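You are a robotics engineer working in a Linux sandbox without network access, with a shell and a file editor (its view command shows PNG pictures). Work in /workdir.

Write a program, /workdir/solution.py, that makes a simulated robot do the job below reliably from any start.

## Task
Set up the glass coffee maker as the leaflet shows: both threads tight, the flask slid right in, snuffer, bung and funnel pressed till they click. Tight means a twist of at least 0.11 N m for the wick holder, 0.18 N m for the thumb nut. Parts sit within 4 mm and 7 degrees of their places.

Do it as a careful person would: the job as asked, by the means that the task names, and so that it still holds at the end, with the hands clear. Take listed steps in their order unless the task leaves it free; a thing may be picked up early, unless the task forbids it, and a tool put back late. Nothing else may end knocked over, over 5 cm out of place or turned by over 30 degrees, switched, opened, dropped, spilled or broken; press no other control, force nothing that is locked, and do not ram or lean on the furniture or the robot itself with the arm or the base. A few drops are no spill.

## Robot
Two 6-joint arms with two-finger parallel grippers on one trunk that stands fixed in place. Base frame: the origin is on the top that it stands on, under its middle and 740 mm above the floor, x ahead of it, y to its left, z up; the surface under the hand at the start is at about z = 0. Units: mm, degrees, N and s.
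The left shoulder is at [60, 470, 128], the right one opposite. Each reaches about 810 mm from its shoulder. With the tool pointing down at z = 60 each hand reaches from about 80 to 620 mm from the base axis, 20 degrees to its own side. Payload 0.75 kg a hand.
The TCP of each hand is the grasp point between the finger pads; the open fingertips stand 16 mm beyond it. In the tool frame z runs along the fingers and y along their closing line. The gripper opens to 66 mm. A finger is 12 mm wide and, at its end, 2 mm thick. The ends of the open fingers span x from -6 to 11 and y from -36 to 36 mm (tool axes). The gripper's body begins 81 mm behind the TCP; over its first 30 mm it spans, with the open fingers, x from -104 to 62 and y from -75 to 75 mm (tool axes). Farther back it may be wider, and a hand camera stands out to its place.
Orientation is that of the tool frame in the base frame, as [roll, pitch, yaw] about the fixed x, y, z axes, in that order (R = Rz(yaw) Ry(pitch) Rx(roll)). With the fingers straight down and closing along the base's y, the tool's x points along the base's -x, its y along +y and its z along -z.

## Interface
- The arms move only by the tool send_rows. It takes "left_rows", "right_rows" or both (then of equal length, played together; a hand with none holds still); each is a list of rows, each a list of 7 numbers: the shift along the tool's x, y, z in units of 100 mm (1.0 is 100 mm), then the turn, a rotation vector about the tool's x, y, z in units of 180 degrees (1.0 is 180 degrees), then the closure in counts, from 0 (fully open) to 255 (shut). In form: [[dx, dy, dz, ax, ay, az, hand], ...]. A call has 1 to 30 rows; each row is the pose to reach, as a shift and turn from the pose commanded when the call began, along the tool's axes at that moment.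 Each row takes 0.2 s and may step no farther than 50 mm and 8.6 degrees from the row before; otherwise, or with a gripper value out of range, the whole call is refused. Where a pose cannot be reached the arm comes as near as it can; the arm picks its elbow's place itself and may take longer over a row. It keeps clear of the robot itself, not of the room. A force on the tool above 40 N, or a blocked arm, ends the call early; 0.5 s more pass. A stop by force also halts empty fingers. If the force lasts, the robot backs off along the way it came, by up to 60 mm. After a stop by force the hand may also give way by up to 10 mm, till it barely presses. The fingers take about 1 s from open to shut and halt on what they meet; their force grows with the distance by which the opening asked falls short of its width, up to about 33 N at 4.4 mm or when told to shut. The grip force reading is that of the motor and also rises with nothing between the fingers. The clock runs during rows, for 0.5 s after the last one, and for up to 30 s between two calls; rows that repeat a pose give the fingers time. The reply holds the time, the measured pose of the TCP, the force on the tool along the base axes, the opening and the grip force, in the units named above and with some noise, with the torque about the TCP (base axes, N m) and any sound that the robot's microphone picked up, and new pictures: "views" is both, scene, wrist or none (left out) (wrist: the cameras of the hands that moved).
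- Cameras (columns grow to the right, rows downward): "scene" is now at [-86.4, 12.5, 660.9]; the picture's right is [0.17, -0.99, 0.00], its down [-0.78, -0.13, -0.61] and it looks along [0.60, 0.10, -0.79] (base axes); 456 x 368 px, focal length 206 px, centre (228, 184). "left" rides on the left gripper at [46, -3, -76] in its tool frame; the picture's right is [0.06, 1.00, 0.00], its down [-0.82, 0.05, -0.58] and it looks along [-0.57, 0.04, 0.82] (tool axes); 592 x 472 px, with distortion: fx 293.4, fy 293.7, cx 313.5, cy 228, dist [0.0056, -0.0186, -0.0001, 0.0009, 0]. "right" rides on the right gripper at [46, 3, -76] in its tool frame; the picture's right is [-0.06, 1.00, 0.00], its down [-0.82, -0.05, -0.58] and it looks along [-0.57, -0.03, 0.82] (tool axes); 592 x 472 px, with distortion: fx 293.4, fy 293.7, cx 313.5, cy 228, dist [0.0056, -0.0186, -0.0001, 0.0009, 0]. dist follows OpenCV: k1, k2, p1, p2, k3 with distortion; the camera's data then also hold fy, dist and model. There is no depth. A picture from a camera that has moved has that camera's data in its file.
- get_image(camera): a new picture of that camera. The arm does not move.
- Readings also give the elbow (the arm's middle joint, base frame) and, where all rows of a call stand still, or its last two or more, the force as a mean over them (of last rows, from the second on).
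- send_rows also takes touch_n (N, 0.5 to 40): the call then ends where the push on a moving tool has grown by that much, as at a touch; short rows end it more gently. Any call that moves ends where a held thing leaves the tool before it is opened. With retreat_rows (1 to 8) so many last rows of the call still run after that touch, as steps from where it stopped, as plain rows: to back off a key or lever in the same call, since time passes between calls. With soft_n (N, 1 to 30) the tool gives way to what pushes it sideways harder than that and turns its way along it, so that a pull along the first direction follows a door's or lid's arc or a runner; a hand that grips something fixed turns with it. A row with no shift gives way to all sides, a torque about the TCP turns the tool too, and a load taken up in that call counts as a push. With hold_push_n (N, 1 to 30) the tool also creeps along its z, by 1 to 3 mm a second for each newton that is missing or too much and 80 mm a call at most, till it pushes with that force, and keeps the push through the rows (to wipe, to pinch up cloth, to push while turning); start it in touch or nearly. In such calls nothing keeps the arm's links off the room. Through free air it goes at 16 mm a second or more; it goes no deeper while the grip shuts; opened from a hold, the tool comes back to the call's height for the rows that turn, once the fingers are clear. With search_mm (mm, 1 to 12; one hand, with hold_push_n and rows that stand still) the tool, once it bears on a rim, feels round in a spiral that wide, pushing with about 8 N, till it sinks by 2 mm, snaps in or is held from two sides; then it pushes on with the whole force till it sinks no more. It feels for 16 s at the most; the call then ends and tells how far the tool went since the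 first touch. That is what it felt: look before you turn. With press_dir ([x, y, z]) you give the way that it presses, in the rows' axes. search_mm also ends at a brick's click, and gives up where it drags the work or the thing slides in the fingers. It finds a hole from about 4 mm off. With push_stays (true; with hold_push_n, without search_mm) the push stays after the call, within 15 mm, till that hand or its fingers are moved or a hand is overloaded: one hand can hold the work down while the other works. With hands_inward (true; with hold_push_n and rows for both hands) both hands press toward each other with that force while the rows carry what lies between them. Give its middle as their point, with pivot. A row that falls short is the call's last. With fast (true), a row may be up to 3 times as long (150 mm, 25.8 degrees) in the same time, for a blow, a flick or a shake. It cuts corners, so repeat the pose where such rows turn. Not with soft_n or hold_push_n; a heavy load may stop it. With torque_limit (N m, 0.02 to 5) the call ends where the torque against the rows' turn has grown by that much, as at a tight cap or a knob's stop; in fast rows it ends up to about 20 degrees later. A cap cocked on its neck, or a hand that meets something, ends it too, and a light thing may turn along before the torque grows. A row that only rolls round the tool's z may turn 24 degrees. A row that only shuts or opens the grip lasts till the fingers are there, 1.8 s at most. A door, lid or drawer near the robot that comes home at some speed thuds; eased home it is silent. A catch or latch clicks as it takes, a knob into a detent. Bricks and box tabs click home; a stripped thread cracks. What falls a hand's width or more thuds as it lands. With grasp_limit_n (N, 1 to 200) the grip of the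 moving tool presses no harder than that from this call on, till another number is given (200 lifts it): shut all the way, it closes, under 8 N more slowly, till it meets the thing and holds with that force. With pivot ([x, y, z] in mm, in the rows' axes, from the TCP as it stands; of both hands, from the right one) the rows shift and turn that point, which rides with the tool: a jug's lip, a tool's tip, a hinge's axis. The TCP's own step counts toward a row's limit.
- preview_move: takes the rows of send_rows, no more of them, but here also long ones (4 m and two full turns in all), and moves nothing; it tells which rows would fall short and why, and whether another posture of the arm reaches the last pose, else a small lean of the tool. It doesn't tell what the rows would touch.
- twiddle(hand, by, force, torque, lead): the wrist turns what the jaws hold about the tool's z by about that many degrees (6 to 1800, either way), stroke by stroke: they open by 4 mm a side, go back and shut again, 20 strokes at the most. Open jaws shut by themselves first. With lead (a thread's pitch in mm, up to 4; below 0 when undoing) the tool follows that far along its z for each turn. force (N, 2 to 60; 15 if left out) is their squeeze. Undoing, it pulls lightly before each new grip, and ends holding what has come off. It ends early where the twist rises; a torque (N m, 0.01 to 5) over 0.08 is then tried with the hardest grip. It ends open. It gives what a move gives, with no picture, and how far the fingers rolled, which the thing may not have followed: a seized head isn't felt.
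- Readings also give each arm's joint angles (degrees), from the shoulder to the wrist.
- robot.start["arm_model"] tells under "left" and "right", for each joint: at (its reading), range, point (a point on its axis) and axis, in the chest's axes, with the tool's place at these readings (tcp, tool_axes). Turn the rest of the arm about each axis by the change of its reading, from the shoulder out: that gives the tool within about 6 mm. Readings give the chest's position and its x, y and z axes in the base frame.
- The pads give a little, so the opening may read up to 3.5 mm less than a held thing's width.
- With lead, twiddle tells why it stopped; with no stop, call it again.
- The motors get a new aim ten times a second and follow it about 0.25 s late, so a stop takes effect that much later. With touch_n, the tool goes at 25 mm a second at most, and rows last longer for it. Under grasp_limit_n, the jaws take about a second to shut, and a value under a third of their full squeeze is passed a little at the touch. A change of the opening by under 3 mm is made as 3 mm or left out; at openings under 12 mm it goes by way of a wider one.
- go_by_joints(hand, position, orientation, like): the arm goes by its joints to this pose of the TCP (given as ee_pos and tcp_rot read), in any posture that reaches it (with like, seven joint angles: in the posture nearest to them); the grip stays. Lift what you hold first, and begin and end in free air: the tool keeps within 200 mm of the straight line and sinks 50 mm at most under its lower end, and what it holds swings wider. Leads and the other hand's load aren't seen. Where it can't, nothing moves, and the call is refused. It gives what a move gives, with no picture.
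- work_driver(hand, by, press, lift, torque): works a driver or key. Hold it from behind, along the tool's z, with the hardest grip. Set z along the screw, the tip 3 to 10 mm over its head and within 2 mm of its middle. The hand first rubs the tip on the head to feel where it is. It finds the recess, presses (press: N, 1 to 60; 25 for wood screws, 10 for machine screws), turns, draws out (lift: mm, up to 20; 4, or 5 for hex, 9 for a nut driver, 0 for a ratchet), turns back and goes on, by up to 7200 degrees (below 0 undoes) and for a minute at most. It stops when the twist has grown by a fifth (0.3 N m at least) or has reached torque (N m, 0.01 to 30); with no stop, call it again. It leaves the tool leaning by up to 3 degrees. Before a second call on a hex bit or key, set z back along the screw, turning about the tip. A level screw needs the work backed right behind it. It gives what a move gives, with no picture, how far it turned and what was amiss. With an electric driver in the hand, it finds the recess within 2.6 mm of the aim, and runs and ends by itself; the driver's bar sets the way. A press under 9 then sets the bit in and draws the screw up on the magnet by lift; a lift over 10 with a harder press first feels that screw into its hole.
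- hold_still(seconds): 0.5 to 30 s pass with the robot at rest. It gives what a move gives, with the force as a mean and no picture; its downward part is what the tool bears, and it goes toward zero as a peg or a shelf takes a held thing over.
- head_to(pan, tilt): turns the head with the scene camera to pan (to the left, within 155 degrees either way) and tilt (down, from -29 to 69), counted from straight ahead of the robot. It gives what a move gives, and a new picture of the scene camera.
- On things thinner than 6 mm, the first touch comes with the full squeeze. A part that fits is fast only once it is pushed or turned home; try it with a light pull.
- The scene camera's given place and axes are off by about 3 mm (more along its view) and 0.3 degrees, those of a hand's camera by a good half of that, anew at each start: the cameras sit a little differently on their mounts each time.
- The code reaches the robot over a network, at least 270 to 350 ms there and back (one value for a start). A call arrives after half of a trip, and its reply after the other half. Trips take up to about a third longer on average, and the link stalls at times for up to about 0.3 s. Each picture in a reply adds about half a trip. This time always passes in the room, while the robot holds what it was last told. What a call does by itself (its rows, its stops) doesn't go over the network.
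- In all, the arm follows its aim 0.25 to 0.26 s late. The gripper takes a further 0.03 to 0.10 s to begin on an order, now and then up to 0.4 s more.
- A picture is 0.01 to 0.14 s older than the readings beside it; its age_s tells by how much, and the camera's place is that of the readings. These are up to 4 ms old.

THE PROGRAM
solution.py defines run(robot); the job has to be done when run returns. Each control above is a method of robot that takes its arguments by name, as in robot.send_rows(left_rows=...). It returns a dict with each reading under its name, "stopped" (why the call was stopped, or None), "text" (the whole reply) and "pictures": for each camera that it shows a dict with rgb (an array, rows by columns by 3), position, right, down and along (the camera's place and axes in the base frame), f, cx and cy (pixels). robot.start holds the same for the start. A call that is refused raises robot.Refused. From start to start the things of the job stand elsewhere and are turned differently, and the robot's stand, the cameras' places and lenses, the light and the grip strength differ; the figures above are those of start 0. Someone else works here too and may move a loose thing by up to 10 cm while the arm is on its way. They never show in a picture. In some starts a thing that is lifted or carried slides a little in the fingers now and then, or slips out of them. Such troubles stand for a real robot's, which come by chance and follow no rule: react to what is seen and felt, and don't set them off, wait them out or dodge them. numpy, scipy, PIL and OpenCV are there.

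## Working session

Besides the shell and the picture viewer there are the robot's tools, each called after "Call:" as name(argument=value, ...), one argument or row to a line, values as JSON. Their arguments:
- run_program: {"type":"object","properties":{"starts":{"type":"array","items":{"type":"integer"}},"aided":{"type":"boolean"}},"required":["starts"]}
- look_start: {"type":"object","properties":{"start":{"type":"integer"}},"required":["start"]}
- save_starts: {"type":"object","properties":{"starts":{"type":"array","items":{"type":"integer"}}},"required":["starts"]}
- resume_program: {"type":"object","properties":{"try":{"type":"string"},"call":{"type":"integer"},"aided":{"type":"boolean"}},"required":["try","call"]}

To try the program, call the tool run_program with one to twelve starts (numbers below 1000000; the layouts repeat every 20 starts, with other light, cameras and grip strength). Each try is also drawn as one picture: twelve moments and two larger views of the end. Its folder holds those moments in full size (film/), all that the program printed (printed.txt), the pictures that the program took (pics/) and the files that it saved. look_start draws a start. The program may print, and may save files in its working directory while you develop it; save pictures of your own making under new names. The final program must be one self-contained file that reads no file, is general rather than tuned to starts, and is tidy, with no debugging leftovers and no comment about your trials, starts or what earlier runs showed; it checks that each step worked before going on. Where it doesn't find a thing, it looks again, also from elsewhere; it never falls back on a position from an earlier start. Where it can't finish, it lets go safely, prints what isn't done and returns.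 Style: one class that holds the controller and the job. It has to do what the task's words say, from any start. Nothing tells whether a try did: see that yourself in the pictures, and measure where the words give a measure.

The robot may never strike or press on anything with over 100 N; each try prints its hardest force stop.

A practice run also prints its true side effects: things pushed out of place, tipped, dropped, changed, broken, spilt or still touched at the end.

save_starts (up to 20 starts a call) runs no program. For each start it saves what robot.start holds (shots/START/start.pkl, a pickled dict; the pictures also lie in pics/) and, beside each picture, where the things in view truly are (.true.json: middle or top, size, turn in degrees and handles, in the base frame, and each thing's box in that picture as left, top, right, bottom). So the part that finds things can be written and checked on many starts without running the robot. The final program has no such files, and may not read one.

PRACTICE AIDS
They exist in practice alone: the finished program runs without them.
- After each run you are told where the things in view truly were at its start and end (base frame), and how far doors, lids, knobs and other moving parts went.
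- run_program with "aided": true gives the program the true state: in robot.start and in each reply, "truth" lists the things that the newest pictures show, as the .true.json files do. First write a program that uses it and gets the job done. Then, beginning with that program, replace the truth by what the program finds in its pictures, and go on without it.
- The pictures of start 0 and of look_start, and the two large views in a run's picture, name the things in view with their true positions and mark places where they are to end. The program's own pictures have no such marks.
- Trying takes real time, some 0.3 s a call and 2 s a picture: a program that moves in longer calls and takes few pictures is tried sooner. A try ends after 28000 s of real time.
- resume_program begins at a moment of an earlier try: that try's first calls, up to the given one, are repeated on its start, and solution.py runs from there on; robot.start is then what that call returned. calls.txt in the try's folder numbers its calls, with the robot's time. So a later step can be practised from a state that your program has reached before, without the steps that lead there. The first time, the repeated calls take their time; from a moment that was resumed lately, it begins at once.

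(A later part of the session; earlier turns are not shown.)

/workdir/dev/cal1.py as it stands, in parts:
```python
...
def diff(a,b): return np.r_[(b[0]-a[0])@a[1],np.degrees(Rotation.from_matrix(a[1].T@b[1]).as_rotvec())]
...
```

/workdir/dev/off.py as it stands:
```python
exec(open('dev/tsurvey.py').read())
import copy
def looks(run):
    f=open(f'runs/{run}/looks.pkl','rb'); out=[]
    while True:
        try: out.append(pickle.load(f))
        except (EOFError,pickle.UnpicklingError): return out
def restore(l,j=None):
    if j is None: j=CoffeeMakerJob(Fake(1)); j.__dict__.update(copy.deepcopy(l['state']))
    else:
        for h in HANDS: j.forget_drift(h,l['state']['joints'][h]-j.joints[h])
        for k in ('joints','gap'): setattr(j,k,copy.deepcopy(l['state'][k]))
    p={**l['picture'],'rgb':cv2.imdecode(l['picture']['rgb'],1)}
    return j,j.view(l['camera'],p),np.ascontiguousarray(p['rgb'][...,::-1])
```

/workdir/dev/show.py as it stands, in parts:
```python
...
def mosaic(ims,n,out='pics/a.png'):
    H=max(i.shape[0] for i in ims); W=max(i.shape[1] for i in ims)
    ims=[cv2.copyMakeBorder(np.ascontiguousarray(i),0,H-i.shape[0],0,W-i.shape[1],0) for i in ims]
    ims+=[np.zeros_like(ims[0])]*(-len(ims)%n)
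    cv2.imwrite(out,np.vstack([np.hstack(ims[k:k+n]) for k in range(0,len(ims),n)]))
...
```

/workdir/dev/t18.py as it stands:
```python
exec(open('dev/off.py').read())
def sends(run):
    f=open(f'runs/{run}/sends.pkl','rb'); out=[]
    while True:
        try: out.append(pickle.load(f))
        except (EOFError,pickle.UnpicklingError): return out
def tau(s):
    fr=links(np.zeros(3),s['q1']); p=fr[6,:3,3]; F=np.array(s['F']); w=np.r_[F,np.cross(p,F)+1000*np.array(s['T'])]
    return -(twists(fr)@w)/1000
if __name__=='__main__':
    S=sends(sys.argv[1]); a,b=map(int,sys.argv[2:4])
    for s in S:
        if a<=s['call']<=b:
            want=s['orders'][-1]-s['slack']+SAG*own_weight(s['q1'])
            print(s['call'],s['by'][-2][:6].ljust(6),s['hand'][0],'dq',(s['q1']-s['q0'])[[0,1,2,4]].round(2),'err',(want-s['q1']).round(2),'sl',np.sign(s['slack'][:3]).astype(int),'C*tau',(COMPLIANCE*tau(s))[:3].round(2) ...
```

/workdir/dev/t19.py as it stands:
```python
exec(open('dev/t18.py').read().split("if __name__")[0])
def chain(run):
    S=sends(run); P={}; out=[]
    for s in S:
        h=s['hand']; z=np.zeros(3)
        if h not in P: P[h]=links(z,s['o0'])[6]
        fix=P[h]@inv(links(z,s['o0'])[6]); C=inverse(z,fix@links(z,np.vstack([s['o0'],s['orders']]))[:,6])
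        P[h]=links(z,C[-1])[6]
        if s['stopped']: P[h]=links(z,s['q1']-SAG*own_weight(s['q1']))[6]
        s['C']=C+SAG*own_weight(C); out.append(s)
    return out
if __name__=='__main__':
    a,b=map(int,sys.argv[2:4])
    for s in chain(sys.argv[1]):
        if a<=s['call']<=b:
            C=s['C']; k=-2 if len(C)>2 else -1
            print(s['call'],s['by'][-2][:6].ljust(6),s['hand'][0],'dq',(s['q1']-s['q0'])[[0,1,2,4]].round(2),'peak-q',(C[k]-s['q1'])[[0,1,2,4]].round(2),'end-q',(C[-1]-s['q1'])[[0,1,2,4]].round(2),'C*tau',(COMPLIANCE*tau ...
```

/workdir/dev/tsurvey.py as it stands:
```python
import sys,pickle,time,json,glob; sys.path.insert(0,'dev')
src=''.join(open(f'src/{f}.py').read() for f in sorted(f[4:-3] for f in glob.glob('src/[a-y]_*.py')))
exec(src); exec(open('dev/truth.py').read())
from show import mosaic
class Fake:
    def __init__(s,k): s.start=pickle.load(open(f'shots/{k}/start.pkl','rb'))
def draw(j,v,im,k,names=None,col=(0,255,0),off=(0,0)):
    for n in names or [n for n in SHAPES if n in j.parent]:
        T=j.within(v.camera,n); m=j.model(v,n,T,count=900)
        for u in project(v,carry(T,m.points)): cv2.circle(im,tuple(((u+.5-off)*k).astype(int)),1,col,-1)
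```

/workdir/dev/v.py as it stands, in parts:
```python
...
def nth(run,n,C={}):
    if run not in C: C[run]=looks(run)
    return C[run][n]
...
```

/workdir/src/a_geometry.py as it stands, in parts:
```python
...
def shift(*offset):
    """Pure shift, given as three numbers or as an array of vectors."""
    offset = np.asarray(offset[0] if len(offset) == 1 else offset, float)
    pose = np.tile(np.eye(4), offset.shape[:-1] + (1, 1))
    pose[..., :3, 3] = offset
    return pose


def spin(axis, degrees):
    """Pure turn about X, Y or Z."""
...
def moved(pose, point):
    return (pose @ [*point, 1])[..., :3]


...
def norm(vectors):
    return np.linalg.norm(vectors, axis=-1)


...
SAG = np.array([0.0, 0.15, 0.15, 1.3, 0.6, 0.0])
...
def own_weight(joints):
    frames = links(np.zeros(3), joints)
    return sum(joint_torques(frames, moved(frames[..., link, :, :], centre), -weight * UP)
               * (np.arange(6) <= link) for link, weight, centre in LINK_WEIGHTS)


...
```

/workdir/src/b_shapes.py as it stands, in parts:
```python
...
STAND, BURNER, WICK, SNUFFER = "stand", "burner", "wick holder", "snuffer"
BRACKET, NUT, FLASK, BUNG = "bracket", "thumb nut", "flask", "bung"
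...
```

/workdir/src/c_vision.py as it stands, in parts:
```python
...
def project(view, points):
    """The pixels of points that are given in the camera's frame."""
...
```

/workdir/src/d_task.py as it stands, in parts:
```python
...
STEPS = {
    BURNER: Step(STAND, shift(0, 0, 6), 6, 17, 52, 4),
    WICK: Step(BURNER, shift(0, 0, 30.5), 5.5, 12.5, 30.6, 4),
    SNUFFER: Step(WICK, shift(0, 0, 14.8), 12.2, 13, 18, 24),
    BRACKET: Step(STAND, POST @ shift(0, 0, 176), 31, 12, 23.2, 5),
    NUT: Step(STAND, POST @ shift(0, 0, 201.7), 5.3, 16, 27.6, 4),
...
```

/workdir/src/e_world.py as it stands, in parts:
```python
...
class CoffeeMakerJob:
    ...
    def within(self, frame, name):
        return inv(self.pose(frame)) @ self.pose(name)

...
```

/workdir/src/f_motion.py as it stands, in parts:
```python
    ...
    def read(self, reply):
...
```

```bash
cd /workdir && cat > dev/t22.py <<'E'
exec(open('dev/off.py').read())
# t22 RUN NAME A B : truth of a part and its base in the looks between two calls
run,name,a,b=sys.argv[1],globals()[sys.argv[2]],int(sys.argv[3]),int(sys.argv[4]); T={}
for i,l in enumerate(looks(run)):
    for t in l['truth'] or []:
        if t['name'] in TN: T[TN[t['name']]]=t
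    if a<=l['call']<=b:
        s=T[STAND]; P=shift(s['centre'])@spin(Z,s['yaw']); ref=moved(P,(15,0,0)) if STEPS[name].base!=STAND or name==BURNER else moved(P,(-57,0,0))
        t=T[name]; c=np.array(t['centre'])-(moved(spin(Z,t['yaw']),(45.4,0,0)) if name==BRACKET else 0)
        print(l['call'],i,l['camera'],name,np.array(t['centre']),'tilt',t['tilt'],'yaw',t['yaw'],'off axis',(c-ref)[:2].round(1),'| stand',s['centre'],s['yaw'])
E
python3 dev/t22.py 045_start13 BURNER 48 122 | cut -c1-150;  python3 dev/t22.py 045_start17 BRACKET 345 422 | cut -c1-150
```

```text
48 14 right burner [150.  46.  34.] tilt 0 yaw -128.0 off axis [ 0.1 -0.2] | stand [145.0, 32.0, 104.0] 71.0
49 15 left burner [150.  46.  34.] tilt 0 yaw -128.0 off axis [ 0.1 -0.2] | stand [145.0, 32.0, 104.0] 71.0
52 16 right burner [151.  47.  27.] tilt 1 yaw -128.0 off axis [1.1 0.8] | stand [145.0, 32.0, 104.0] 71.0
53 17 left burner [151.  47.  27.] tilt 1 yaw -128.0 off axis [1.1 0.8] | stand [145.0, 32.0, 104.0] 71.0
57 18 right burner [150.  44.  55.] tilt 0 yaw -128.0 off axis [ 0.1 -2.2] | stand [145.0, 32.0, 104.0] 71.0
60 19 left burner [151.  45.  57.] tilt 0 yaw -128.0 off axis [ 1.1 -1.2] | stand [145.0, 32.0, 104.0] 71.0
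63 20 right burner [152.  46.  33.] tilt 0 yaw -128.0 off axis [ 2.1 -0.2] | stand [145.0, 32.0, 104.0] 71.0
64 21 left burner [152.  46.  33.] tilt 0 yaw -128.0 off axis [ 2.1 -0.2] | stand [145.0, 32.0, 104.0] 71.0
69 22 right burner [151.  46.  33.] tilt 0 yaw -127.0 off axis [ 1.1 -0.2] | stand [145.0, 32.0, 104.0] 71.0
70 23 left burner [151.  46.  34.] tilt 1 yaw -127.0 off axis [ 1.1 -0.2] | stand [145.0, 32.0, 104.0] 71.0
73 24 right burner [151.  48.  28.] tilt 1 yaw -128.0 off axis [1.1 1.8] | stand [145.0, 32.0, 104.0] 71.0
74 25 left burner [151.  48.  28.] tilt 1 yaw -128.0 off axis [1.1 1.8] | stand [145.0, 32.0, 104.0] 71.0
79 26 right burner [151.  47.  56.] tilt 1 yaw -118.0 off axis [1.1 0.8] | stand [145.0, 32.0, 104.0] 71.0
81 27 left burner [152.  47.  57.] tilt 1 yaw -118.0 off axis [2.1 0.8] | stand [145.0, 32.0, 104.0] 71.0
88 28 right burner [148.  46.  32.] tilt 1 yaw -118.0 off axis [-1.9 -0.2] | stand [145.0, 32.0, 104.0] 71.0
89 29 left burner [148.  46.  32.] tilt 1 yaw -118.0 off axis [-1.9 -0.2] | stand [145.0, 32.0, 104.0] 71.0
95 30 right burner [151.  46.  34.] tilt 0 yaw -118.0 off axis [ 1.1 -0.2] | stand [145.0, 32.0, 104.0] 71.0
96 31 left burner [151.  46.  35.] tilt 0 yaw -118.0 off axis [ 1.1 -0.2] | stand [145.0, 32.0, 104.0] 71.0
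99 32 right burner [151.  47.  27.] tilt 1 yaw -118.0 off axis [1.1 0.8] | stand [145.0, 32.0, 104.0] 71.0
100 33 left burner [151.  47.  27.] tilt 1 yaw -118.0 off axis [1.1 0.8] | stand [145.0, 32.0, 104.0] 71.0
104 34 right burner [149.  44.  55.] tilt 0 yaw -131.0 off axis [-0.9 -2.2] | stand [145.0, 32.0, 104.0] 71.0
106 35 left burner [149.  45.  56.] tilt 1 yaw -131.0 off axis [-0.9 -1.2] | stand [145.0, 32.0, 104.0] 71.0
112 36 right burner [150.  46.  33.] tilt 1 yaw -131.0 off axis [ 0.1 -0.2] | stand [145.0, 32.0, 104.0] 71.0
113 37 left burner [150.  46.  33.] tilt 1 yaw -131.0 off axis [ 0.1 -0.2] | stand [145.0, 32.0, 104.0] 71.0
118 38 right burner [151.  47.  24.] tilt 0 yaw -131.0 off axis [1.1 0.8] | stand [145.0, 32.0, 104.0] 71.0
119 39 left burner [151.  47.  24.] tilt 0 yaw -131.0 off axis [1.1 0.8] | stand [145.0, 32.0, 104.0] 71.0
122 40 right burner [151.  47.  24.] tilt 0 yaw -131.0 off axis [1.1 0.8] | stand [145.0, 32.0, 104.0] 71.0
349 84 left bracket [212.  -2. 218.] tilt 1 yaw -128.0 off axis [-1.7  2.1] | stand [205.0, -12.0, 104.0] -130.0
350 85 right bracket [212.  -2. 218.] tilt 1 yaw -128.0 off axis [-1.7  2.1] | stand [205.0, -12.0, 104.0] -130.0
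355 86 left bracket [212.  -3. 205.] tilt 1 yaw -128.0 off axis [-1.7  1.1] | stand [205.0, -12.0, 104.0] -130.0
356 87 right bracket [212.  -3. 205.] tilt 1 yaw -128.0 off axis [-1.7  1.1] | stand [205.0, -12.0, 104.0] -130.0
360 88 left bracket [211.  -2. 240.] tilt 1 yaw -130.0 off axis [-1.5  1.1] | stand [205.0, -12.0, 104.0] -130.0
362 89 right bracket [211.  -3. 241.] tilt 1 yaw -130.0 off axis [-1.5  0.1] | stand [205.0, -12.0, 104.0] -130.0
366 90 left bracket [212.  -3. 219.] tilt 0 yaw -130.0 off axis [-0.5  0.1] | stand [205.0, -12.0, 104.0] -130.0
367 91 right bracket [212.  -3. 220.] tilt 0 yaw -130.0 off axis [-0.5  0.1] | stand [205.0, -12.0, 104.0] -130.0
370 92 left bracket [213.  -3. 219.] tilt 1 yaw -130.0 off axis [0.5 0.1] | stand [205.0, -12.0, 104.0] -130.0
371 93 right bracket [213.  -3. 219.] tilt 1 yaw -130.0 off axis [0.5 0.1] | stand [205.0, -12.0, 104.0] -130.0
379 94 left bracket [212.  -4. 190.] tilt 1 yaw -130.0 off axis [-0.5 -0.9] | stand [205.0, -12.0, 104.0] -130.0
380 95 right bracket [212.  -4. 190.] tilt 1 yaw -130.0 off axis [-0.5 -0.9] | stand [205.0, -12.0, 104.0] -130.0
384 96 left bracket [213.  -2. 242.] tilt 1 yaw -129.0 off axis [-0.1  1.6] | stand [205.0, -12.0, 104.0] -130.0
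386 97 right bracket [213.  -2. 243.] tilt 1 yaw -129.0 off axis [-0.1  1.6] | stand [205.0, -12.0, 104.0] -130.0
389 98 left bracket [212.  -3. 221.] tilt 0 yaw -130.0 off axis [-0.5  0.1] | stand [205.0, -12.0, 104.0] -130.0
390 99 right bracket [212.  -3. 221.] tilt 1 yaw -130.0 off axis [-0.5  0.1] | stand [205.0, -12.0, 104.0] -130.0
398 100 left bracket [212.  -3. 190.] tilt 0 yaw -130.0 off axis [-0.5  0.1] | stand [205.0, -12.0, 104.0] -130.0
399 101 right bracket [212.  -3. 190.] tilt 0 yaw -130.0 off axis [-0.5  0.1] | stand [205.0, -12.0, 104.0] -130.0
403 102 left bracket [212.  -4. 243.] tilt 1 yaw -129.0 off axis [-1.1 -0.4] | stand [205.0, -12.0, 104.0] -130.0
405 103 right bracket [212.  -4. 243.] tilt 1 yaw -129.0 off axis [-1.1 -0.4] | stand [205.0, -12.0, 104.0] -130.0
407 104 left bracket [213.  -4. 221.] tilt 1 yaw -129.0 off axis [-0.1 -0.4] | stand [205.0, -12.0, 104.0] -130.0
408 105 right bracket [213.  -4. 221.] tilt 1 yaw -129.0 off axis [-0.1 -0.4] | stand [205.0, -12.0, 104.0] -130.0
416 106 left bracket [213.  -3. 188.] tilt 1 yaw -129.0 off axis [ 0.7 -0. ] | stand [205.0, -12.0, 104.0] -129.0
417 107 right bracket [213.  -3. 188.] tilt 1 yaw -129.0 off axis [ 0.7 -0. ] | stand [205.0, -12.0, 104.0] -129.0
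420 108 left bracket [212.  -3. 185.] tilt 2 yaw -129.0 off axis [-0.3 -0. ] | stand [205.0, -12.0, 104.0] -129.0
421 109 right bracket [212.  -3. 185.] tilt 2 yaw -129.0 off axis [-0.3 -0. ] | stand [205.0, -12.0, 104.0] -129.0
```

```bash
cd /workdir && cat dev/v.py; grep -n "LOOK" runs/045_start5/log.txt | awk '$1 ~ /:(660|661|664|665)$/' ; grep -n "LOOK" runs/045_start8/log.txt | awk '$1 ~ /:(710|711|714|715)$/'; grep -n "LOOK" runs/045_start17/log.txt | awk '$1 ~ /:(723|724|728|729)$/'
```

```text
"""v.py NAME RUN:look ... : crop round NAME, plain and with the fitted model (green ok / red not)"""
exec(open('dev/off.py').read())
def nth(run,n,C={}):
    if run not in C: C[run]=looks(run)
    return C[run][n]
def crop(j,v,im,name,size=380,flip=True):
    T=j.within(v.camera,name); px=project(v,carry(T,HULLS[name])); px=np.clip(px,0,[591,471]); c=(px.min(0)+px.max(0))/2; w=int(min(max(np.ptp(px,axis=0).max()*1.25,70),470))
    o=np.clip(c-w/2,0,[im.shape[1]-w,im.shape[0]-w]).astype(int); k=size/w
    a=cv2.resize(im[o[1]:o[1]+w,o[0]:o[0]+w],(size,size),interpolation=cv2.INTER_CUBIC); b=a.copy(); j.last=None; ok=j.sight(v,name); txt=str(ok)
    if j.last:
        f,m=j.last[:2]; P=carry(f.pose,m.points); u=project(v,P); sh=cells_of(v,P)[1]; N=m.normals@f.pose[:3,:3].T; off,con=find_edges(v,u,unit(N[:,:2]),2)
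        q=con**2/(con**2+.035**2)/(1+(off/.7)**2); txt+=f' {f.fit:.2f}'
        for p,s,g in zip(u,sh,q): cv2.circle(b,tuple(((p+.5-o)*k).astype(int)),1,(0,int(255*min(1,g*1.5)),int(255*min(1,2-2*g))) if s else (255,0,0),-1)
    if flip and v.camera!=LENS['scene']: a,b=(np.ascontiguousarray(x[::-1,::-1]) for x in (a,b))
    cv2.putText(b,txt,(4,16),0,.5,(255,255,255),1); return [a,b]
if __name__=='__main__':
    ims=[]; name=None
    for s in sys.argv[1:]:
        if ':' not in s: name=eval(s); continue
        run,ns=s.split(':')
        for n in ns.split(','):
            j,v,im=restore(nth(run.replace('_','_start'),int(n))); ims+=crop(j,v,im,name) if name else [np.ascontiguousarray(im[::-1,::-1] if v.camera!=LENS['scene'] else im)]
    mosaic(ims,4 if name else 3)
1593:660 LOOK 146 left <module>/install/line_up
1596:661 LOOK 147 right <module>/install/line_up
1611:664 LOOK 148 left _run_code/<module>/install
1614:665 LOOK 149 right _run_code/<module>/install
1642:710 LOOK 151 left <module>/install/line_up
1644:711 LOOK 152 right <module>/install/line_up
1657:714 LOOK 153 left _run_code/<module>/install
1659:715 LOOK 154 right _run_code/<module>/install
1644:723 LOOK 164 right <module>/install/line_up
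1646:724 LOOK 165 left <module>/install/line_up
1659:728 LOOK 166 right _run_code/<module>/install
1661:729 LOOK 167 left _run_code/<module>/install
```

```bash
cd /workdir && cat > dev/v2.py <<'E'
"""v2.py NAME Z W RUN:look ... : crops W mm wide round the point at height Z of NAME"""
exec(open('dev/v.py').read().split("if __name__")[0])
name,z,W=eval(sys.argv[1]),float(sys.argv[2]),float(sys.argv[3]); ims=[]
for s in sys.argv[4:]:
    run,ns=s.split(':')
    for n in ns.split(','):
        j,v,im=restore(nth(run.replace('_','_start'),int(n))); p=moved(j.within(v.camera,name),(0,0,z)); c=project(v,p[None])[0]; w=W*v.focal[0]/norm(p); k=330/w
        a=cv2.warpAffine(im,np.array([[k,0,165-k*c[0]],[0,k,165-k*c[1]]]),(330,330),flags=cv2.INTER_CUBIC); a=np.ascontiguousarray(a[::-1,::-1]); cv2.putText(a,f'{run}:{n}',(4,14),0,.45,(255,255,255),1); ims.append(a)
mosaic(ims,4)
E
python3 dev/v2.py BUNG 26 60 045_5:147,149 045_8:152,154 045_17:165,167 045_5:148 045_8:153
```

```text
(no output)
```

View /workdir/pics/a.png

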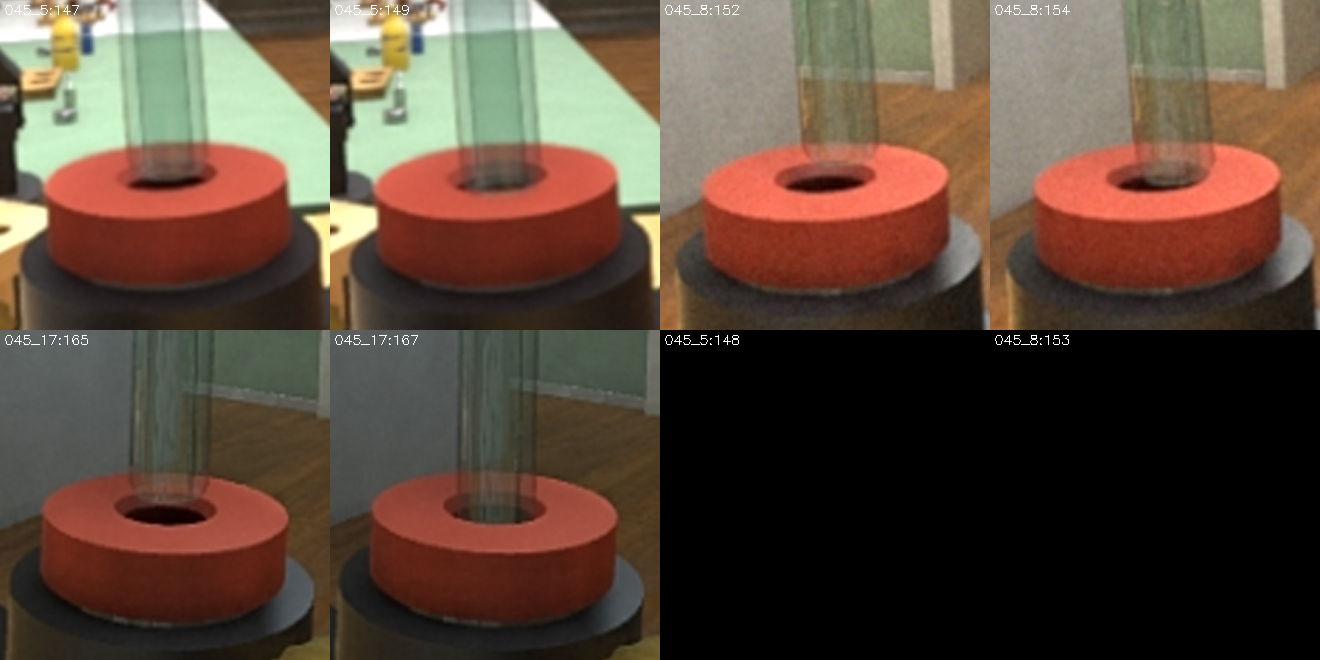

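```bash
cd /workdir && W=140 ./lg 045_start8 694 716 "lost|stand|burner|wick|snuffer|thumb|lid|filter" | grep -v settle; python3 dev/v.py FUNNEL 045_8:150,152 045_5:147 045_17:165
```

```text
694 t1635 install/line_up/glide l n3 p[180.3 -37.6 440.2] F[-0.8 5.8 -7.5] T[-0.07 -0.05 -0.03] g4.8
700 LOOK 147 left <module>/install/line_up
 funnel NO n226 fit0.29 ev6 chi3 d255 mv[-0.7 2. 0.1 0.5 0.2 1.3] err[-6.5 2. -0. ] tilt 0.1/2
701 LOOK 148 right <module>/install/line_up
 bracket ok n326 fit0.55 ev29 chi2 d156 mv[ 0.2 -0.7 -0.2 -0. -0.2 0.3] err[-6.1 1. 0.4] tilt 0.3/0 yaw -0.2
 funnel ok n272 fit0.41 ev8 chi2 d149 mv[ 0.8 1.2 0.2 0.4 -0. -0.2] err[-6.9 1.5 0.2] tilt 0.2/2
 flask ok n264 fit0.71 ev23 chi1 d230 mv[-0.9 -0.4 0.3 -0. 0.2 0. ] err[-5.3 0.9 -0.1] tilt 0.1/0
 bung ok n282 fit0.86 ev37 chi0 d158 mv[ 0.1 -0.3 -0. 0.1 0.1 -0. ] err[-5.4 1. 0.5] tilt 0.2/0
 misfit funnel [ 2.8 -0.5 -2.47] lean 0.3 doubt 0.66
702 t1651 install/line_up/glide l n3 p[182.8 -37.5 441.1] F[ 0.6 2.6 -4. ] T[ 0.02 0.02 -0.04] g4.8
706 LOOK 149 left <module>/install/line_up
 funnel ok n237 fit0.36 ev6 chi3 d255 mv[0. 1. 0.3 0.1 0. 1.7] err[-6.1 1.3 0.1] tilt 0.4/1
707 LOOK 150 right <module>/install/line_up
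 bracket ok n328 fit0.55 ev30 chi4 d157 mv[ 0.2 -1. -0.3 0.1 -0.2 0.2] err[-6. 1. 0.5] tilt 0.2/0 yaw -0.2
 funnel ok n279 fit0.41 ev8 chi5 d148 mv[-1.1 1.1 1.3 0.3 -0. 0. ] err[-5.2 0.9 0.1] tilt 0.2/1
 flask ok n260 fit0.70 ev22 chi1 d230 mv[-1. -0.5 0.4 -0.1 0.2 -0. ] err[-5.3 0.9 -0.1] tilt 0.1/0
 bung ok n282 fit0.85 ev38 chi0 d158 mv[ 0.1 -0.1 0.1 0.2 -0. -0.1] err[-5.4 1. 0.5] tilt 0.2/0
 misfit funnel [ 1.41 -1.22 -1.68] lean 0.1 doubt 0.63
708 t1663 install/line_up/glide l n3 p[182.6 -39.5 439.9] F[ 0.1 -4. 4.3] T[0.11 0.02 0.06] g4.8
710 LOOK 151 left <module>/install/line_up
 funnel ok n213 fit0.35 ev6 chi1 d255 mv[ 0.5 0.5 -0.1 0. -0.1 0.4] err[-5.6 1.4 0.8] tilt 0.3/2
711 LOOK 152 right <module>/install/line_up
 bracket ok n318 fit0.53 ev28 chi2 d157 mv[ 0.1 -0.9 -0.4 -0.1 -0.2 0.2] err[-6. 1. 0.5] tilt 0.3/0 yaw -0.1
 funnel ok n273 fit0.37 ev7 chi1 d149 mv[ 0.5 1. -0. 0.3 -0.1 -0. ] err[-5.7 1. 0.8] tilt 0.2/2
 flask ok n260 fit0.72 ev21 chi0 d230 mv[-0.5 -0.3 0.3 -0. 0.1 -0. ] err[-5.4 0.9 -0. ] tilt 0.1/0
 bung ok n282 fit0.87 ev39 chi0 d158 mv[ 0. -0.2 0. 0.1 0. -0. ] err[-5.4 1. 0.5] tilt 0.2/0
 misfit funnel [-0.28 0.16 0.04] lean 0.1 doubt 0.62
 misfit funnel [-0.28 0.16 0.04] lean 0.1 doubt 0.62
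712 t1670 install/slide_in l n4 p[180.9 -37.9 430.4] F[ 0.1 -6. 6.4] T[ 0.06 -0.04 0.02] g4.8
713 t1672 install/slide_in l n4 p[181.1 -35.2 430. ] F[-0.3 -4.5 9.2] T[ 0.41 0.2 -0.03] g4.8
 misfit funnel [ 0.01 1.15 111.05] lean 1.2 doubt 1.00
714 LOOK 153 left <module>/install
 funnel NO n221 fit0.32 ev8 chi2 d256 mv[-2.1 4.3 0.2 1.1 0.6 0.4] err[-5.3 2.3 -0.2] tilt 1.1/3
715 LOOK 154 right <module>/install
 funnel ok n262 fit0.50 ev10 chi3 d150 mv[ 0.5 3.9 0.9 1.4 -0.2 -0.2] err[-5.2 1. 0.6] tilt 2.4/3
 bracket ok n323 fit0.58 ev30 chi0 d157 mv[-0.1 -0.6 -0.1 -0.2 -0.3 0.5] err[-5.9 0.9 0.6] tilt 0.4/0 yaw 0.4
 flask ok n263 fit0.73 ev22 chi1 d229 mv[-1.6 -1. 0.6 -0.2 0.2 0.1] err[-6.2 1.3 0.4] tilt 0.1/0
 bung ok n283 fit0.84 ev36 chi0 d158 mv[ 0.1 0.4 -0.2 0.3 -0. -0.1] err[-6. 1.4 0.9] tilt 0.2/0
716 t1676 install/glide l n4 p[182. -37.9 433.2] F[-0.6 6.8 -7. ] T[-0.07 0.03 -0.05] g4.8
!!! the funnel did not go in ['step', 'install']
=== install funnel call 716 t1676 wall 1355 cpu 186
```

View /workdir/pics/a.png

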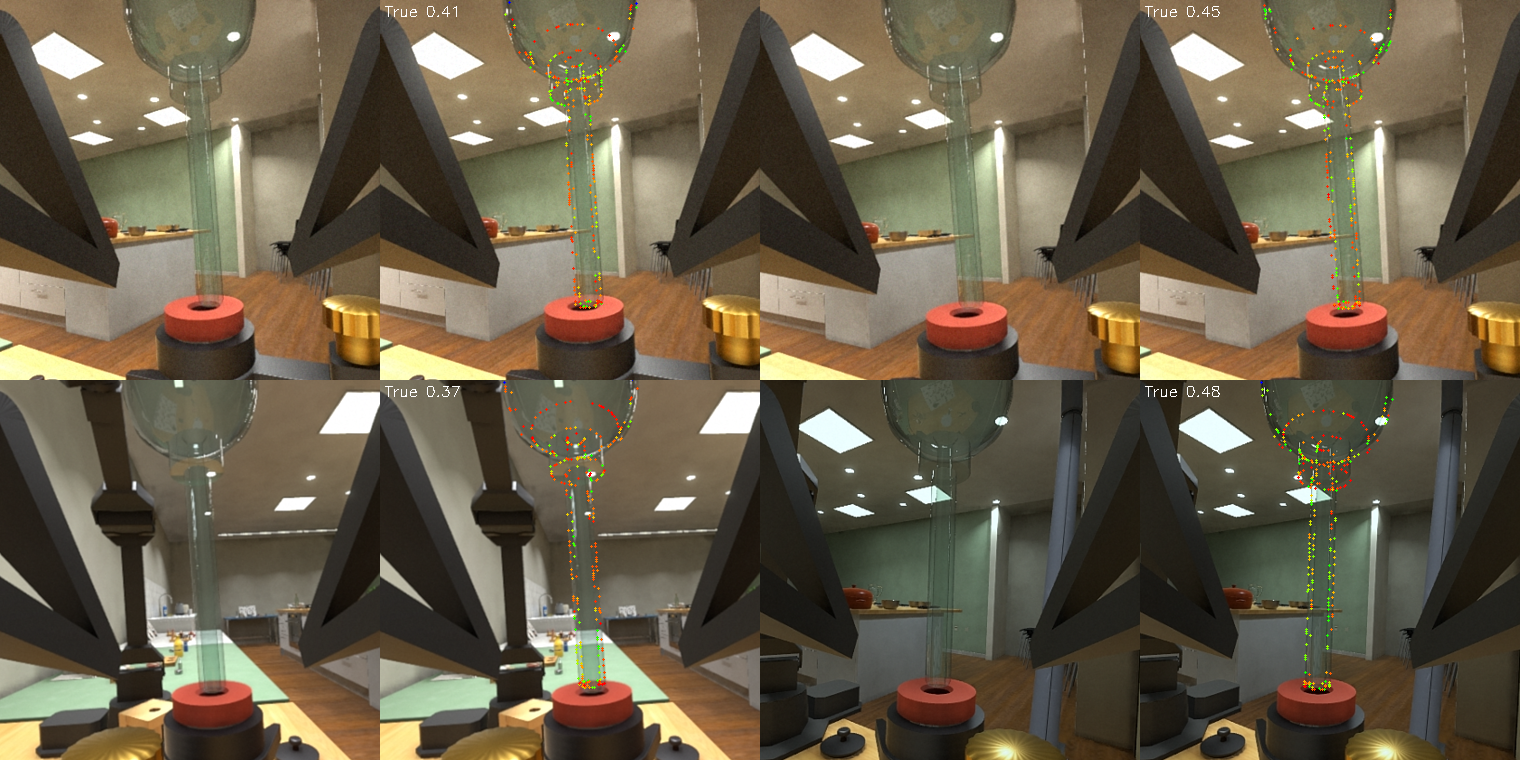

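```bash
cd /workdir && cat > dev/t23.py <<'E'
exec(open('dev/t19.py').read().split("if __name__")[0])
D=[]
for ri,run in enumerate(sys.argv[1:]):
    for s in chain(run):
        C=s['C']
        if s['by'][-1]=='drive' and not s['stopped'] and len(C)>=7 and s['by'][-2] in('follow','glide'):
            d=C[-3]-C[-6]; mono=(np.sign(np.diff(C[-7:-2],axis=0))==np.sign(d)).all(0)&(np.abs(C[-3]-C[-7])>.8)
            w=own_weight(s['q1']); D.append((ri*2+(s['hand']=='right'),np.sign(d)*mono,C[-2]-SAG*own_weight(C[-2])-s['q1'],w,s['held'] is not None))
g=np.array([d[0] for d in D]); S=np.array([d[1] for d in D]); E=np.array([d[2] for d in D]); W=np.array([d[3] for d in D]); H=np.array([d[4] for d in D])
for k in range(6):
    m=(S[:,k]!=0)&~H&(np.abs(E[:,k]+SAG[k]*W[:,k])<1.8); G=np.eye(g.max()+1)[g[m]]
    A=np.c_[G,S[m,k],S[m,k]*np.abs(W[m,k]),W[m,k]]; x=np.linalg.lstsq(A,E[m,k],rcond=None)[0]; r=E[m,k]-A@x
    print(k+1,m.sum(),'f0,f/Nm,sag',x[-3:].round(3),'w',W[m,k].mean().round(1),W[m,k].std().round(1),'rms',r.std().round(2),'offs',x[:-3].round(2))
    print('     f by arm',np.array([(r*S[m,k])[g[m]==i].mean() for i in range(g.max()+1)]).round(2))
E
python3 dev/t23.py 045_start3 045_start5 045_start8 045_start13 045_start14 045_start17 2>&1 | cut -c1-200
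```

```text
Traceback (most recent call last):
  File "/workdir/dev/t23.py", line 1, in <module>
    exec(open('dev/t19.py').read().split("if __name__")[0])
    ~~~~^^^^^^^^^^^^^^^^^^^^^^^^^^^^^^^^^^^^^^^^^^^^^^^^^^^
  File "<string>", line 1
    exec(open('dev/t18.py').read().split("
                                         ^
SyntaxError: unterminated string literal (detected at line 1)
```

```bash
cd /workdir && sed -i '1s/.*/exec(open("dev\/t18.py").read().split("if __na"+"me")[0])/' dev/t19.py && python3 dev/t23.py 045_start3 045_start5 045_start8 045_start13 045_start14 045_start17 2>&1 | cut -c1-200
```

```text
1 524 f0,f/Nm,sag [0.31 0.   0.  ] w 0.0 0.0 rms 0.28 offs [-0.07 -0.03  0.22 -0.17 -0.04 -0.06  0.13 -0.21  0.09 -0.15  0.21 -0.05]
     f by arm [-0.11  0.06  0.08  0.12 -0.01  0.07  0.11 -0.03 -0.05  0.09  0.14  0.02]
2 585 f0,f/Nm,sag [ 0.21  0.07 -0.14] w 4.8 2.2 rms 0.19 offs [-0.04 -0.16 -0.3  -0.27 -0.08 -0.13 -0.22 -0.22 -0.01 -0.12 -0.23 -0.15]
     f by arm [-0.01  0.01  0.    0.    0.02  0.01 -0.03 -0.04  0.03  0.01 -0.01 -0.  ]
3 624 f0,f/Nm,sag [ 0.36  0.03 -0.09] w 3.8 0.3 rms 0.32 offs [-0.29 -0.25 -0.15 -0.19 -0.36 -0.15 -0.22 -0.09 -0.32 -0.34 -0.28 -0.33]
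     f by arm [ 0.01  0.03  0.03 -0.06  0.04 -0.04 -0.08 -0.16  0.01  0.02 -0.12  0.13]
4 445 f0,f/Nm,sag [ 0.08  0.1  -0.54] w 0.0 0.3 rms 0.22 offs [ 0.15  0.04 -0.16  0.13  0.18  0.   -0.18 -0.01  0.09  0.09 -0.15  0.1 ]
     f by arm [-0.01  0.02  0.07  0.02 -0.12  0.07  0.03  0.07 -0.03  0.03 -0.08 -0.04]
5 594 f0,f/Nm,sag [ 0.11 -0.17 -0.31] w 0.1 0.2 rms 0.21 offs [ 0.01  0.09  0.   -0.02  0.04 -0.06 -0.02 -0.21  0.05  0.07 -0.03  0.07]
     f by arm [-0.   -0.03  0.05  0.02  0.01 -0.   -0.02 -0.01  0.04  0.01 -0.05  0.05]
6 546 f0,f/Nm,sag [ 0.29 -0.25  5.89] w -0.0 0.0 rms 0.27 offs [-0.05 -0.06  0.18 -0.09 -0.15 -0.06  0.12  0.   -0.01 -0.08  0.02 -0.07]
     f by arm [-0.02  0.06  0.06  0.01 -0.05 -0.03  0.02 -0.04 -0.06  0.04 -0.03 -0.05]
```

```bash
cd /workdir && W=130 ./lg 045_start3 553 640 "lost|stand|burner|wick|snuffer|lid|filter|funnel|bung" | grep -v -E "settle|/park|went" | head -90
```

```text
553 t1358 screw/stroke/swing r n3 p[239.2 -94.8 219. ] F[1.8 4.8 4.8] T[-0.12 0.11 0.34] g26.6
 twist 0.342 736 2192
554 t1360 screw/stroke/swing r n2 p[239.1 -94.8 219. ] F[1.4 2.1 2.2] T[0.17 0. 0.39] g26.6
 twist 0.389 736 2195
555 t1361 screw/press r n4 p[239.1 -94.8 219. ] F[-0.7 0.7 -0.3] T[-0.04 0.1 0.02] g26.6
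556 t1363 screw/grip r n1 p[239.8 -94.5 219.3] F[0.6 1.6 1.3] T[-0.04 0.08 -0.01] g38.5
557 t1365 screw/glide r n7 p[240.8 -93.3 253.6] F[-0.4 0.4 0.5] T[-0.03 0.07 -0.04] g38.5
558 LOOK 113 right <module>/screw
 bracket ok n340 fit0.67 ev30 chi1 d161 mv[-0.2 1.1 -0.7 0.4 -0.4 -1.7] err[-0.4 -1.3 -0.4] tilt 1.4/0 yaw -0.1
 thumb nut NO n237 fit0.45 ev26 chi14 d140 mv[-1.3 -0.5 3.1 -0.7 4.9 0.1] err[-1.2 -1.4 0.2] tilt 0.8/0
!!! the thumb nut is not screwed down ['step', 'screw']
559 t1368 withdraw/press l n4 p[253.8 16.8 30.9] F[-0.5 -0.4 0.8] T[-0.06 -0.03 0.02] g0.0
560 t1369 withdraw/grip l n1 p[254.6 16.6 30.7] F[ 2.7 -2. 0.1] T[-0.08 0. 0.02] g15.1
561 t1372 withdraw/glide l n7 p[265.2 23.2 56.4] F[ 3.7 -4.3 -2.3] T[-0.03 -0.02 0.04] g15.1
=== screw thumb nut call 561 t1372 wall 1157 cpu 182
563 t1380 screw/hold_stand/grip l n1 p[449.2 404.2 410.2] F[ 3.8 -0.1 4.7] T[0.04 0.06 0. ] g0.0
564 t1387 screw/hold_stand l n26 p[240. 11.5 72.5] F[-2.1 2.5 0.2] T[-0.04 -0.02 0.1 ] g0.0
565 LOOK 114 left <module>/screw/hold_stand
566 t1392 screw/hold_stand/glide l n13 p[244.8 16.5 30.9] F[-0.2 1.4 -0.1] T[-0.06 -0.03 0.02] g0.0
567 t1394 screw/hold_stand/press l n4 p[245.5 16.9 30.9] F[ 2.6 -2.8 10.8] T[-0.06 0.14 -0.01] g0.0
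568 t1395 screw/hold_stand/press l n4 p[247.6 19.3 30.9] F[ 0.6 -1.3 17. ] T[-0.19 0.1 -0.08] g0.0
569 t1397 screw/hold_stand/press l n4 p[252.5 29.2 19.2] F[ 0.8 3.8 16.1] T[ 0.04 0.03 -0.03] g0.0
570 t1401 screw r n15 p[236.3 -96.7 253. ] F[-1.7 -4.5 -2.9] T[ 0.07 -0.03 -0.05] g38.5
571 LOOK 115 right <module>/screw
 bracket ok n172 fit0.60 ev13 chi3 d163 mv[ 0.6 -0.2 -1.2 -0.1 -0.7 0.1] err[ 0.9 -1.3 -0.3] tilt 1.2/0 yaw 0.1
 thumb nut ok n232 fit0.70 ev34 chi5 d143 mv[-1.3 -0.4 0.8 1.3 -0.4 -0.1] err[-0.1 -1.2 1.7] tilt 0.9/0
572 t1406 screw/glide r n9 p[239.7 -93.5 220.7] F[-1.3 -2.4 -2. ] T[ 0.05 0.02 -0.07] g38.5
573 t1407 screw/swing r n2 p[239.4 -93.6 220.9] F[-1.1 -1.6 -1.5] T[-0.04 -0.03 0.07] g38.5
 twist 0.070 736 2195
574 t1408 screw/swing r n2 p[239.2 -93.8 221. ] F[-1. -3.3 -1. ] T[0.03 0. 0.05] g38.5
 twist 0.050 736 2195
575 t1409 screw/swing r n2 p[240.4 -93.1 220.9] F[ 0.2 -0.2 0. ] T[ 0.08 -0.05 0.06] g38.5
 twist 0.058 736 2195
576 t1411 screw/swing r n2 p[240.1 -93.6 220.9] F[0.2 0.6 0.1] T[-0.04 0.02 0.05] g38.5
 twist 0.051 736 2195
577 t1412 screw/swing r n2 p[240.3 -92.4 220.8] F[1.4 1.7 1.3] T[ 0.07 -0.03 0.11] g38.5
 twist 0.109 736 2195
578 t1417 screw/swing r n21 p[240.1 -94. 217.8] F[-0.1 -2.2 -0.8] T[-0.04 0. -0.07] g38.5
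579 t1419 screw/press r n4 p[240. -93.7 217.9] F[-0.8 -0.2 -0.6] T[ 0.06 -0.01 -0.02] g38.5
580 LOOK 116 right <module>/screw
 bracket ok n133 fit0.71 ev11 chi7 d128 mv[ 0.5 0.1 -0.9 0.1 -0.9 0.7] err[ 0.7 -1.5 -0. ] tilt 0.7/0 yaw 0.5
 thumb nut ok n297 fit0.50 ev31 chi1 d108 mv[-0.5 0.2 -0.1 0.2 1.3 0.1] err[-0.1 -1.3 1.6] tilt 1.2/0
582 t1424 screw/shut_on/grip r n1 p[239.8 -94.8 219. ] F[1.1 3.7 2.4] T[-0.17 -0.02 0.15] g26.6
583 t1426 screw/stroke/press r n4 p[239.8 -94.8 218.9] F[-0.4 -0.1 8.6] T[0.01 0.06 0.12] g26.6
584 t1428 screw/stroke/swing r n3 p[240.4 -95. 218.6] F[-1.5 -5.2 2.4] T[ 0.05 -0.04 0.52] g26.6
 twist 0.518 736 2208
585 t1429 screw/stroke/swing r n2 p[240.3 -95.1 218.5] F[-1.4 -5.8 0.9] T[ 0.24 -0.14 0.52] g26.6
 twist 0.513 736 2211
586 t1430 screw/press r n4 p[240.3 -95. 218.5] F[1.3 1.9 4.9] T[-0.14 0.01 0.02] g26.6
587 t1432 screw/grip r n1 p[240.3 -94. 218.2] F[0.6 2.8 1.2] T[-0.02 -0.05 0. ] g38.5
588 t1434 screw/glide r n7 p[239.2 -96.3 251.8] F[-2.1 -3.1 -3.1] T[ 0.06 -0.08 0.02] g38.5
589 LOOK 117 right <module>/screw
 bracket ok n203 fit0.63 ev19 chi1 d160 mv[ 0.1 -0.3 -0.6 -0.7 -0.1 0.6] err[-0.4 -1.4 -0.1] tilt 0.9/0 yaw 0.6
 thumb nut ok n234 fit0.57 ev31 chi0 d141 mv[ 0. 0. 0.3 -0.2 0.6 -0. ] err[-0.3 -1.2 0.6] tilt 1.3/0
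 misfit thumb nut [-0.48 -0.57 0.34] lean 1.3 doubt 0.46
590 t1438 withdraw/press l n4 p[252.6 29.2 19.3] F[ 1.1 -1.6 1.4] T[-0.02 0.09 -0.02] g0.0
591 t1439 withdraw/grip l n1 p[255.1 29.2 19.6] F[ 1.3 -2.1 0.3] T[-0.04 -0.02 0.04] g14.8
592 t1441 withdraw/glide l n7 p[261.7 40. 46. ] F[ 3.5 -2.7 -0.7] T[ 0.03 0.05 -0.05] g15.1
=== install flask call 592 t1441 wall 1200 cpu 189
597 LOOK 118 scene install/pick/seek
 bracket ok n98 fit0.72 ev23 chi1 d595 mv[-0.4 -1.1 -2.7 -0.2 0.2 -0. ] err[-0.4 -1.1 -0.3] tilt 1.1/0 yaw 0.6
 flask NO n103 fit0.09 ev-15 chi1 d777 mv[-2.1 -1.1 3.2 0. 0.5 0. ] err[133.6 -62. 23.5] tilt 0.0/92
 thumb nut ok n68 fit0.65 ev4 chi1 d573 mv[ 2.2 -0. 2.7 -0. 2. 0. ] err[-0.5 -0.7 0.1] tilt 0.4/0
598 t1462 pick/seek/overlook/grip l n1 p[383.6 415. 408.9] F[ 2.6 -1.2 4.6] T[0.07 0.08 0.06] g65.9
599 t1467 seek/overlook/peer l n21 p[307. 299.4 277.5] F[0.2 0.4 0.5] T[-0.01 0.06 0. ] g65.9
600 LOOK 119 left seek/overlook/peer
 flask NO n382 fit0.06 ev-9 chi1 d382 mv[-2.2 0.9 -0.2 0.1 0.4 -0.1] err[133.6 -62. 23.5] tilt 0.0/92
 bracket ok n224 fit0.64 ev34 chi0 d483 mv[-0. 0.7 -0.7 0. -0.2 -0.2] err[-0.5 -1. -0.3] tilt 1.0/0 yaw 0.6
 thumb nut ok n74 fit0.71 ev23 chi1 d478 mv[-0.1 1.9 -0.7 -1.9 -0.7 -0.1] err[-0.5 -0.7 0.2] tilt 0.3/0
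602 t1476 pick/seek/overlook/grip r n1 p[ 384.3 -410.2 409.3] F[-0.5 -0.9 -0.5] T[0.01 0.05 0.06] g65.5
603 t1480 seek/overlook/peer r n17 p[ 379. -483.6 272.3] F[-1.7 -0.3 -1.1] T[-0.02 -0.08 0.08] g65.5
604 LOOK 120 right seek/overlook/peer
606 t1490 seek/overlook/peer l n19 p[313.4 190.9 277.4] F[-1.2 -0.3 0.2] T[0. 0.06 0.06] g65.9
607 LOOK 121 left seek/overlook/peer
 flask NO n397 fit0.08 ev-11 chi0 d352 mv[ 0.5 -0.1 -0.4 0. 0.1 -0. ] err[133.6 -61.9 23.6] tilt 0.0/92
 bracket ok n260 fit0.63 ev29 chi5 d388 mv[-2.6 2.1 -1.8 1. -0.2 -0.3] err[-0.5 -1.1 -0.2] tilt 0.7/0 yaw 0.6
 thumb nut ok n94 fit0.69 ev21 chi1 d379 mv[-0.1 3.1 -1.1 -1.3 -0.2 -0.1] err[-0.5 -0.9 0.3] tilt 0.3/0
608 t1498 seek/overlook/peer l n20 p[358.8 356.3 275.6] F[ 1.5 -0.8 0.3] T[-0.02 -0.06 -0.03] g65.9
609 LOOK 122 left seek/overlook/peer
 flask NO n65 fit0.06 ev1 chi0 d406 mv[-0. 0.6 0.1 0.1 0. 0. ] err[133.4 -61.8 23.6] tilt 0.0/92
610 t1505 seek/overlook/peer l n19 p[371.1 190.8 274.2] F[ 0. 0.5 -1.4] T[-0.06 -0.07 -0.04] g65.9
611 LOOK 123 left seek/overlook/peer
 flask NO n374 fit0.06 ev-3 chi1 d358 mv[-0.9 -0.9 0.2 -0.1 -0. -0. ] err[133.5 -61.8 23.6] tilt 0.0/92
 bracket ok n102 fit0.57 ev9 chi1 d400 mv[-1.1 1.4 -1.1 0.2 -0.1 -0.2] err[-0.4 -1.3 -0.2] tilt 0.6/0 yaw 0.6
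 thumb nut ok n92 fit0.76 ev17 chi1 d388 mv[ 0.3 -1.9 1. -0.3 0. -0.3] err[-0.6 -0.9 0.4] tilt 0.2/0
612 t1513 seek/overlook/peer l n20 p[246.1 210.9 277.1] F[ 0.2 -0.8 0.5] T[0.1 0.03 0.07] g65.9
613 LOOK 124 left seek/overlook/peer
 flask NO n173 fit0.06 ev-7 chi0 d348 mv[-0.4 -0.3 0.1 -0. -0. -0. ] err[133.8 -61.8 23.6] tilt 0.0/92
614 t1518 seek/overlook/peer l n10 p[303.4 330. 276.5] F[ 1.3 -1. 1.6] T[ 0. 0.08 -0.01] g65.9
615 LOOK 125 left seek/overlook/peer
```

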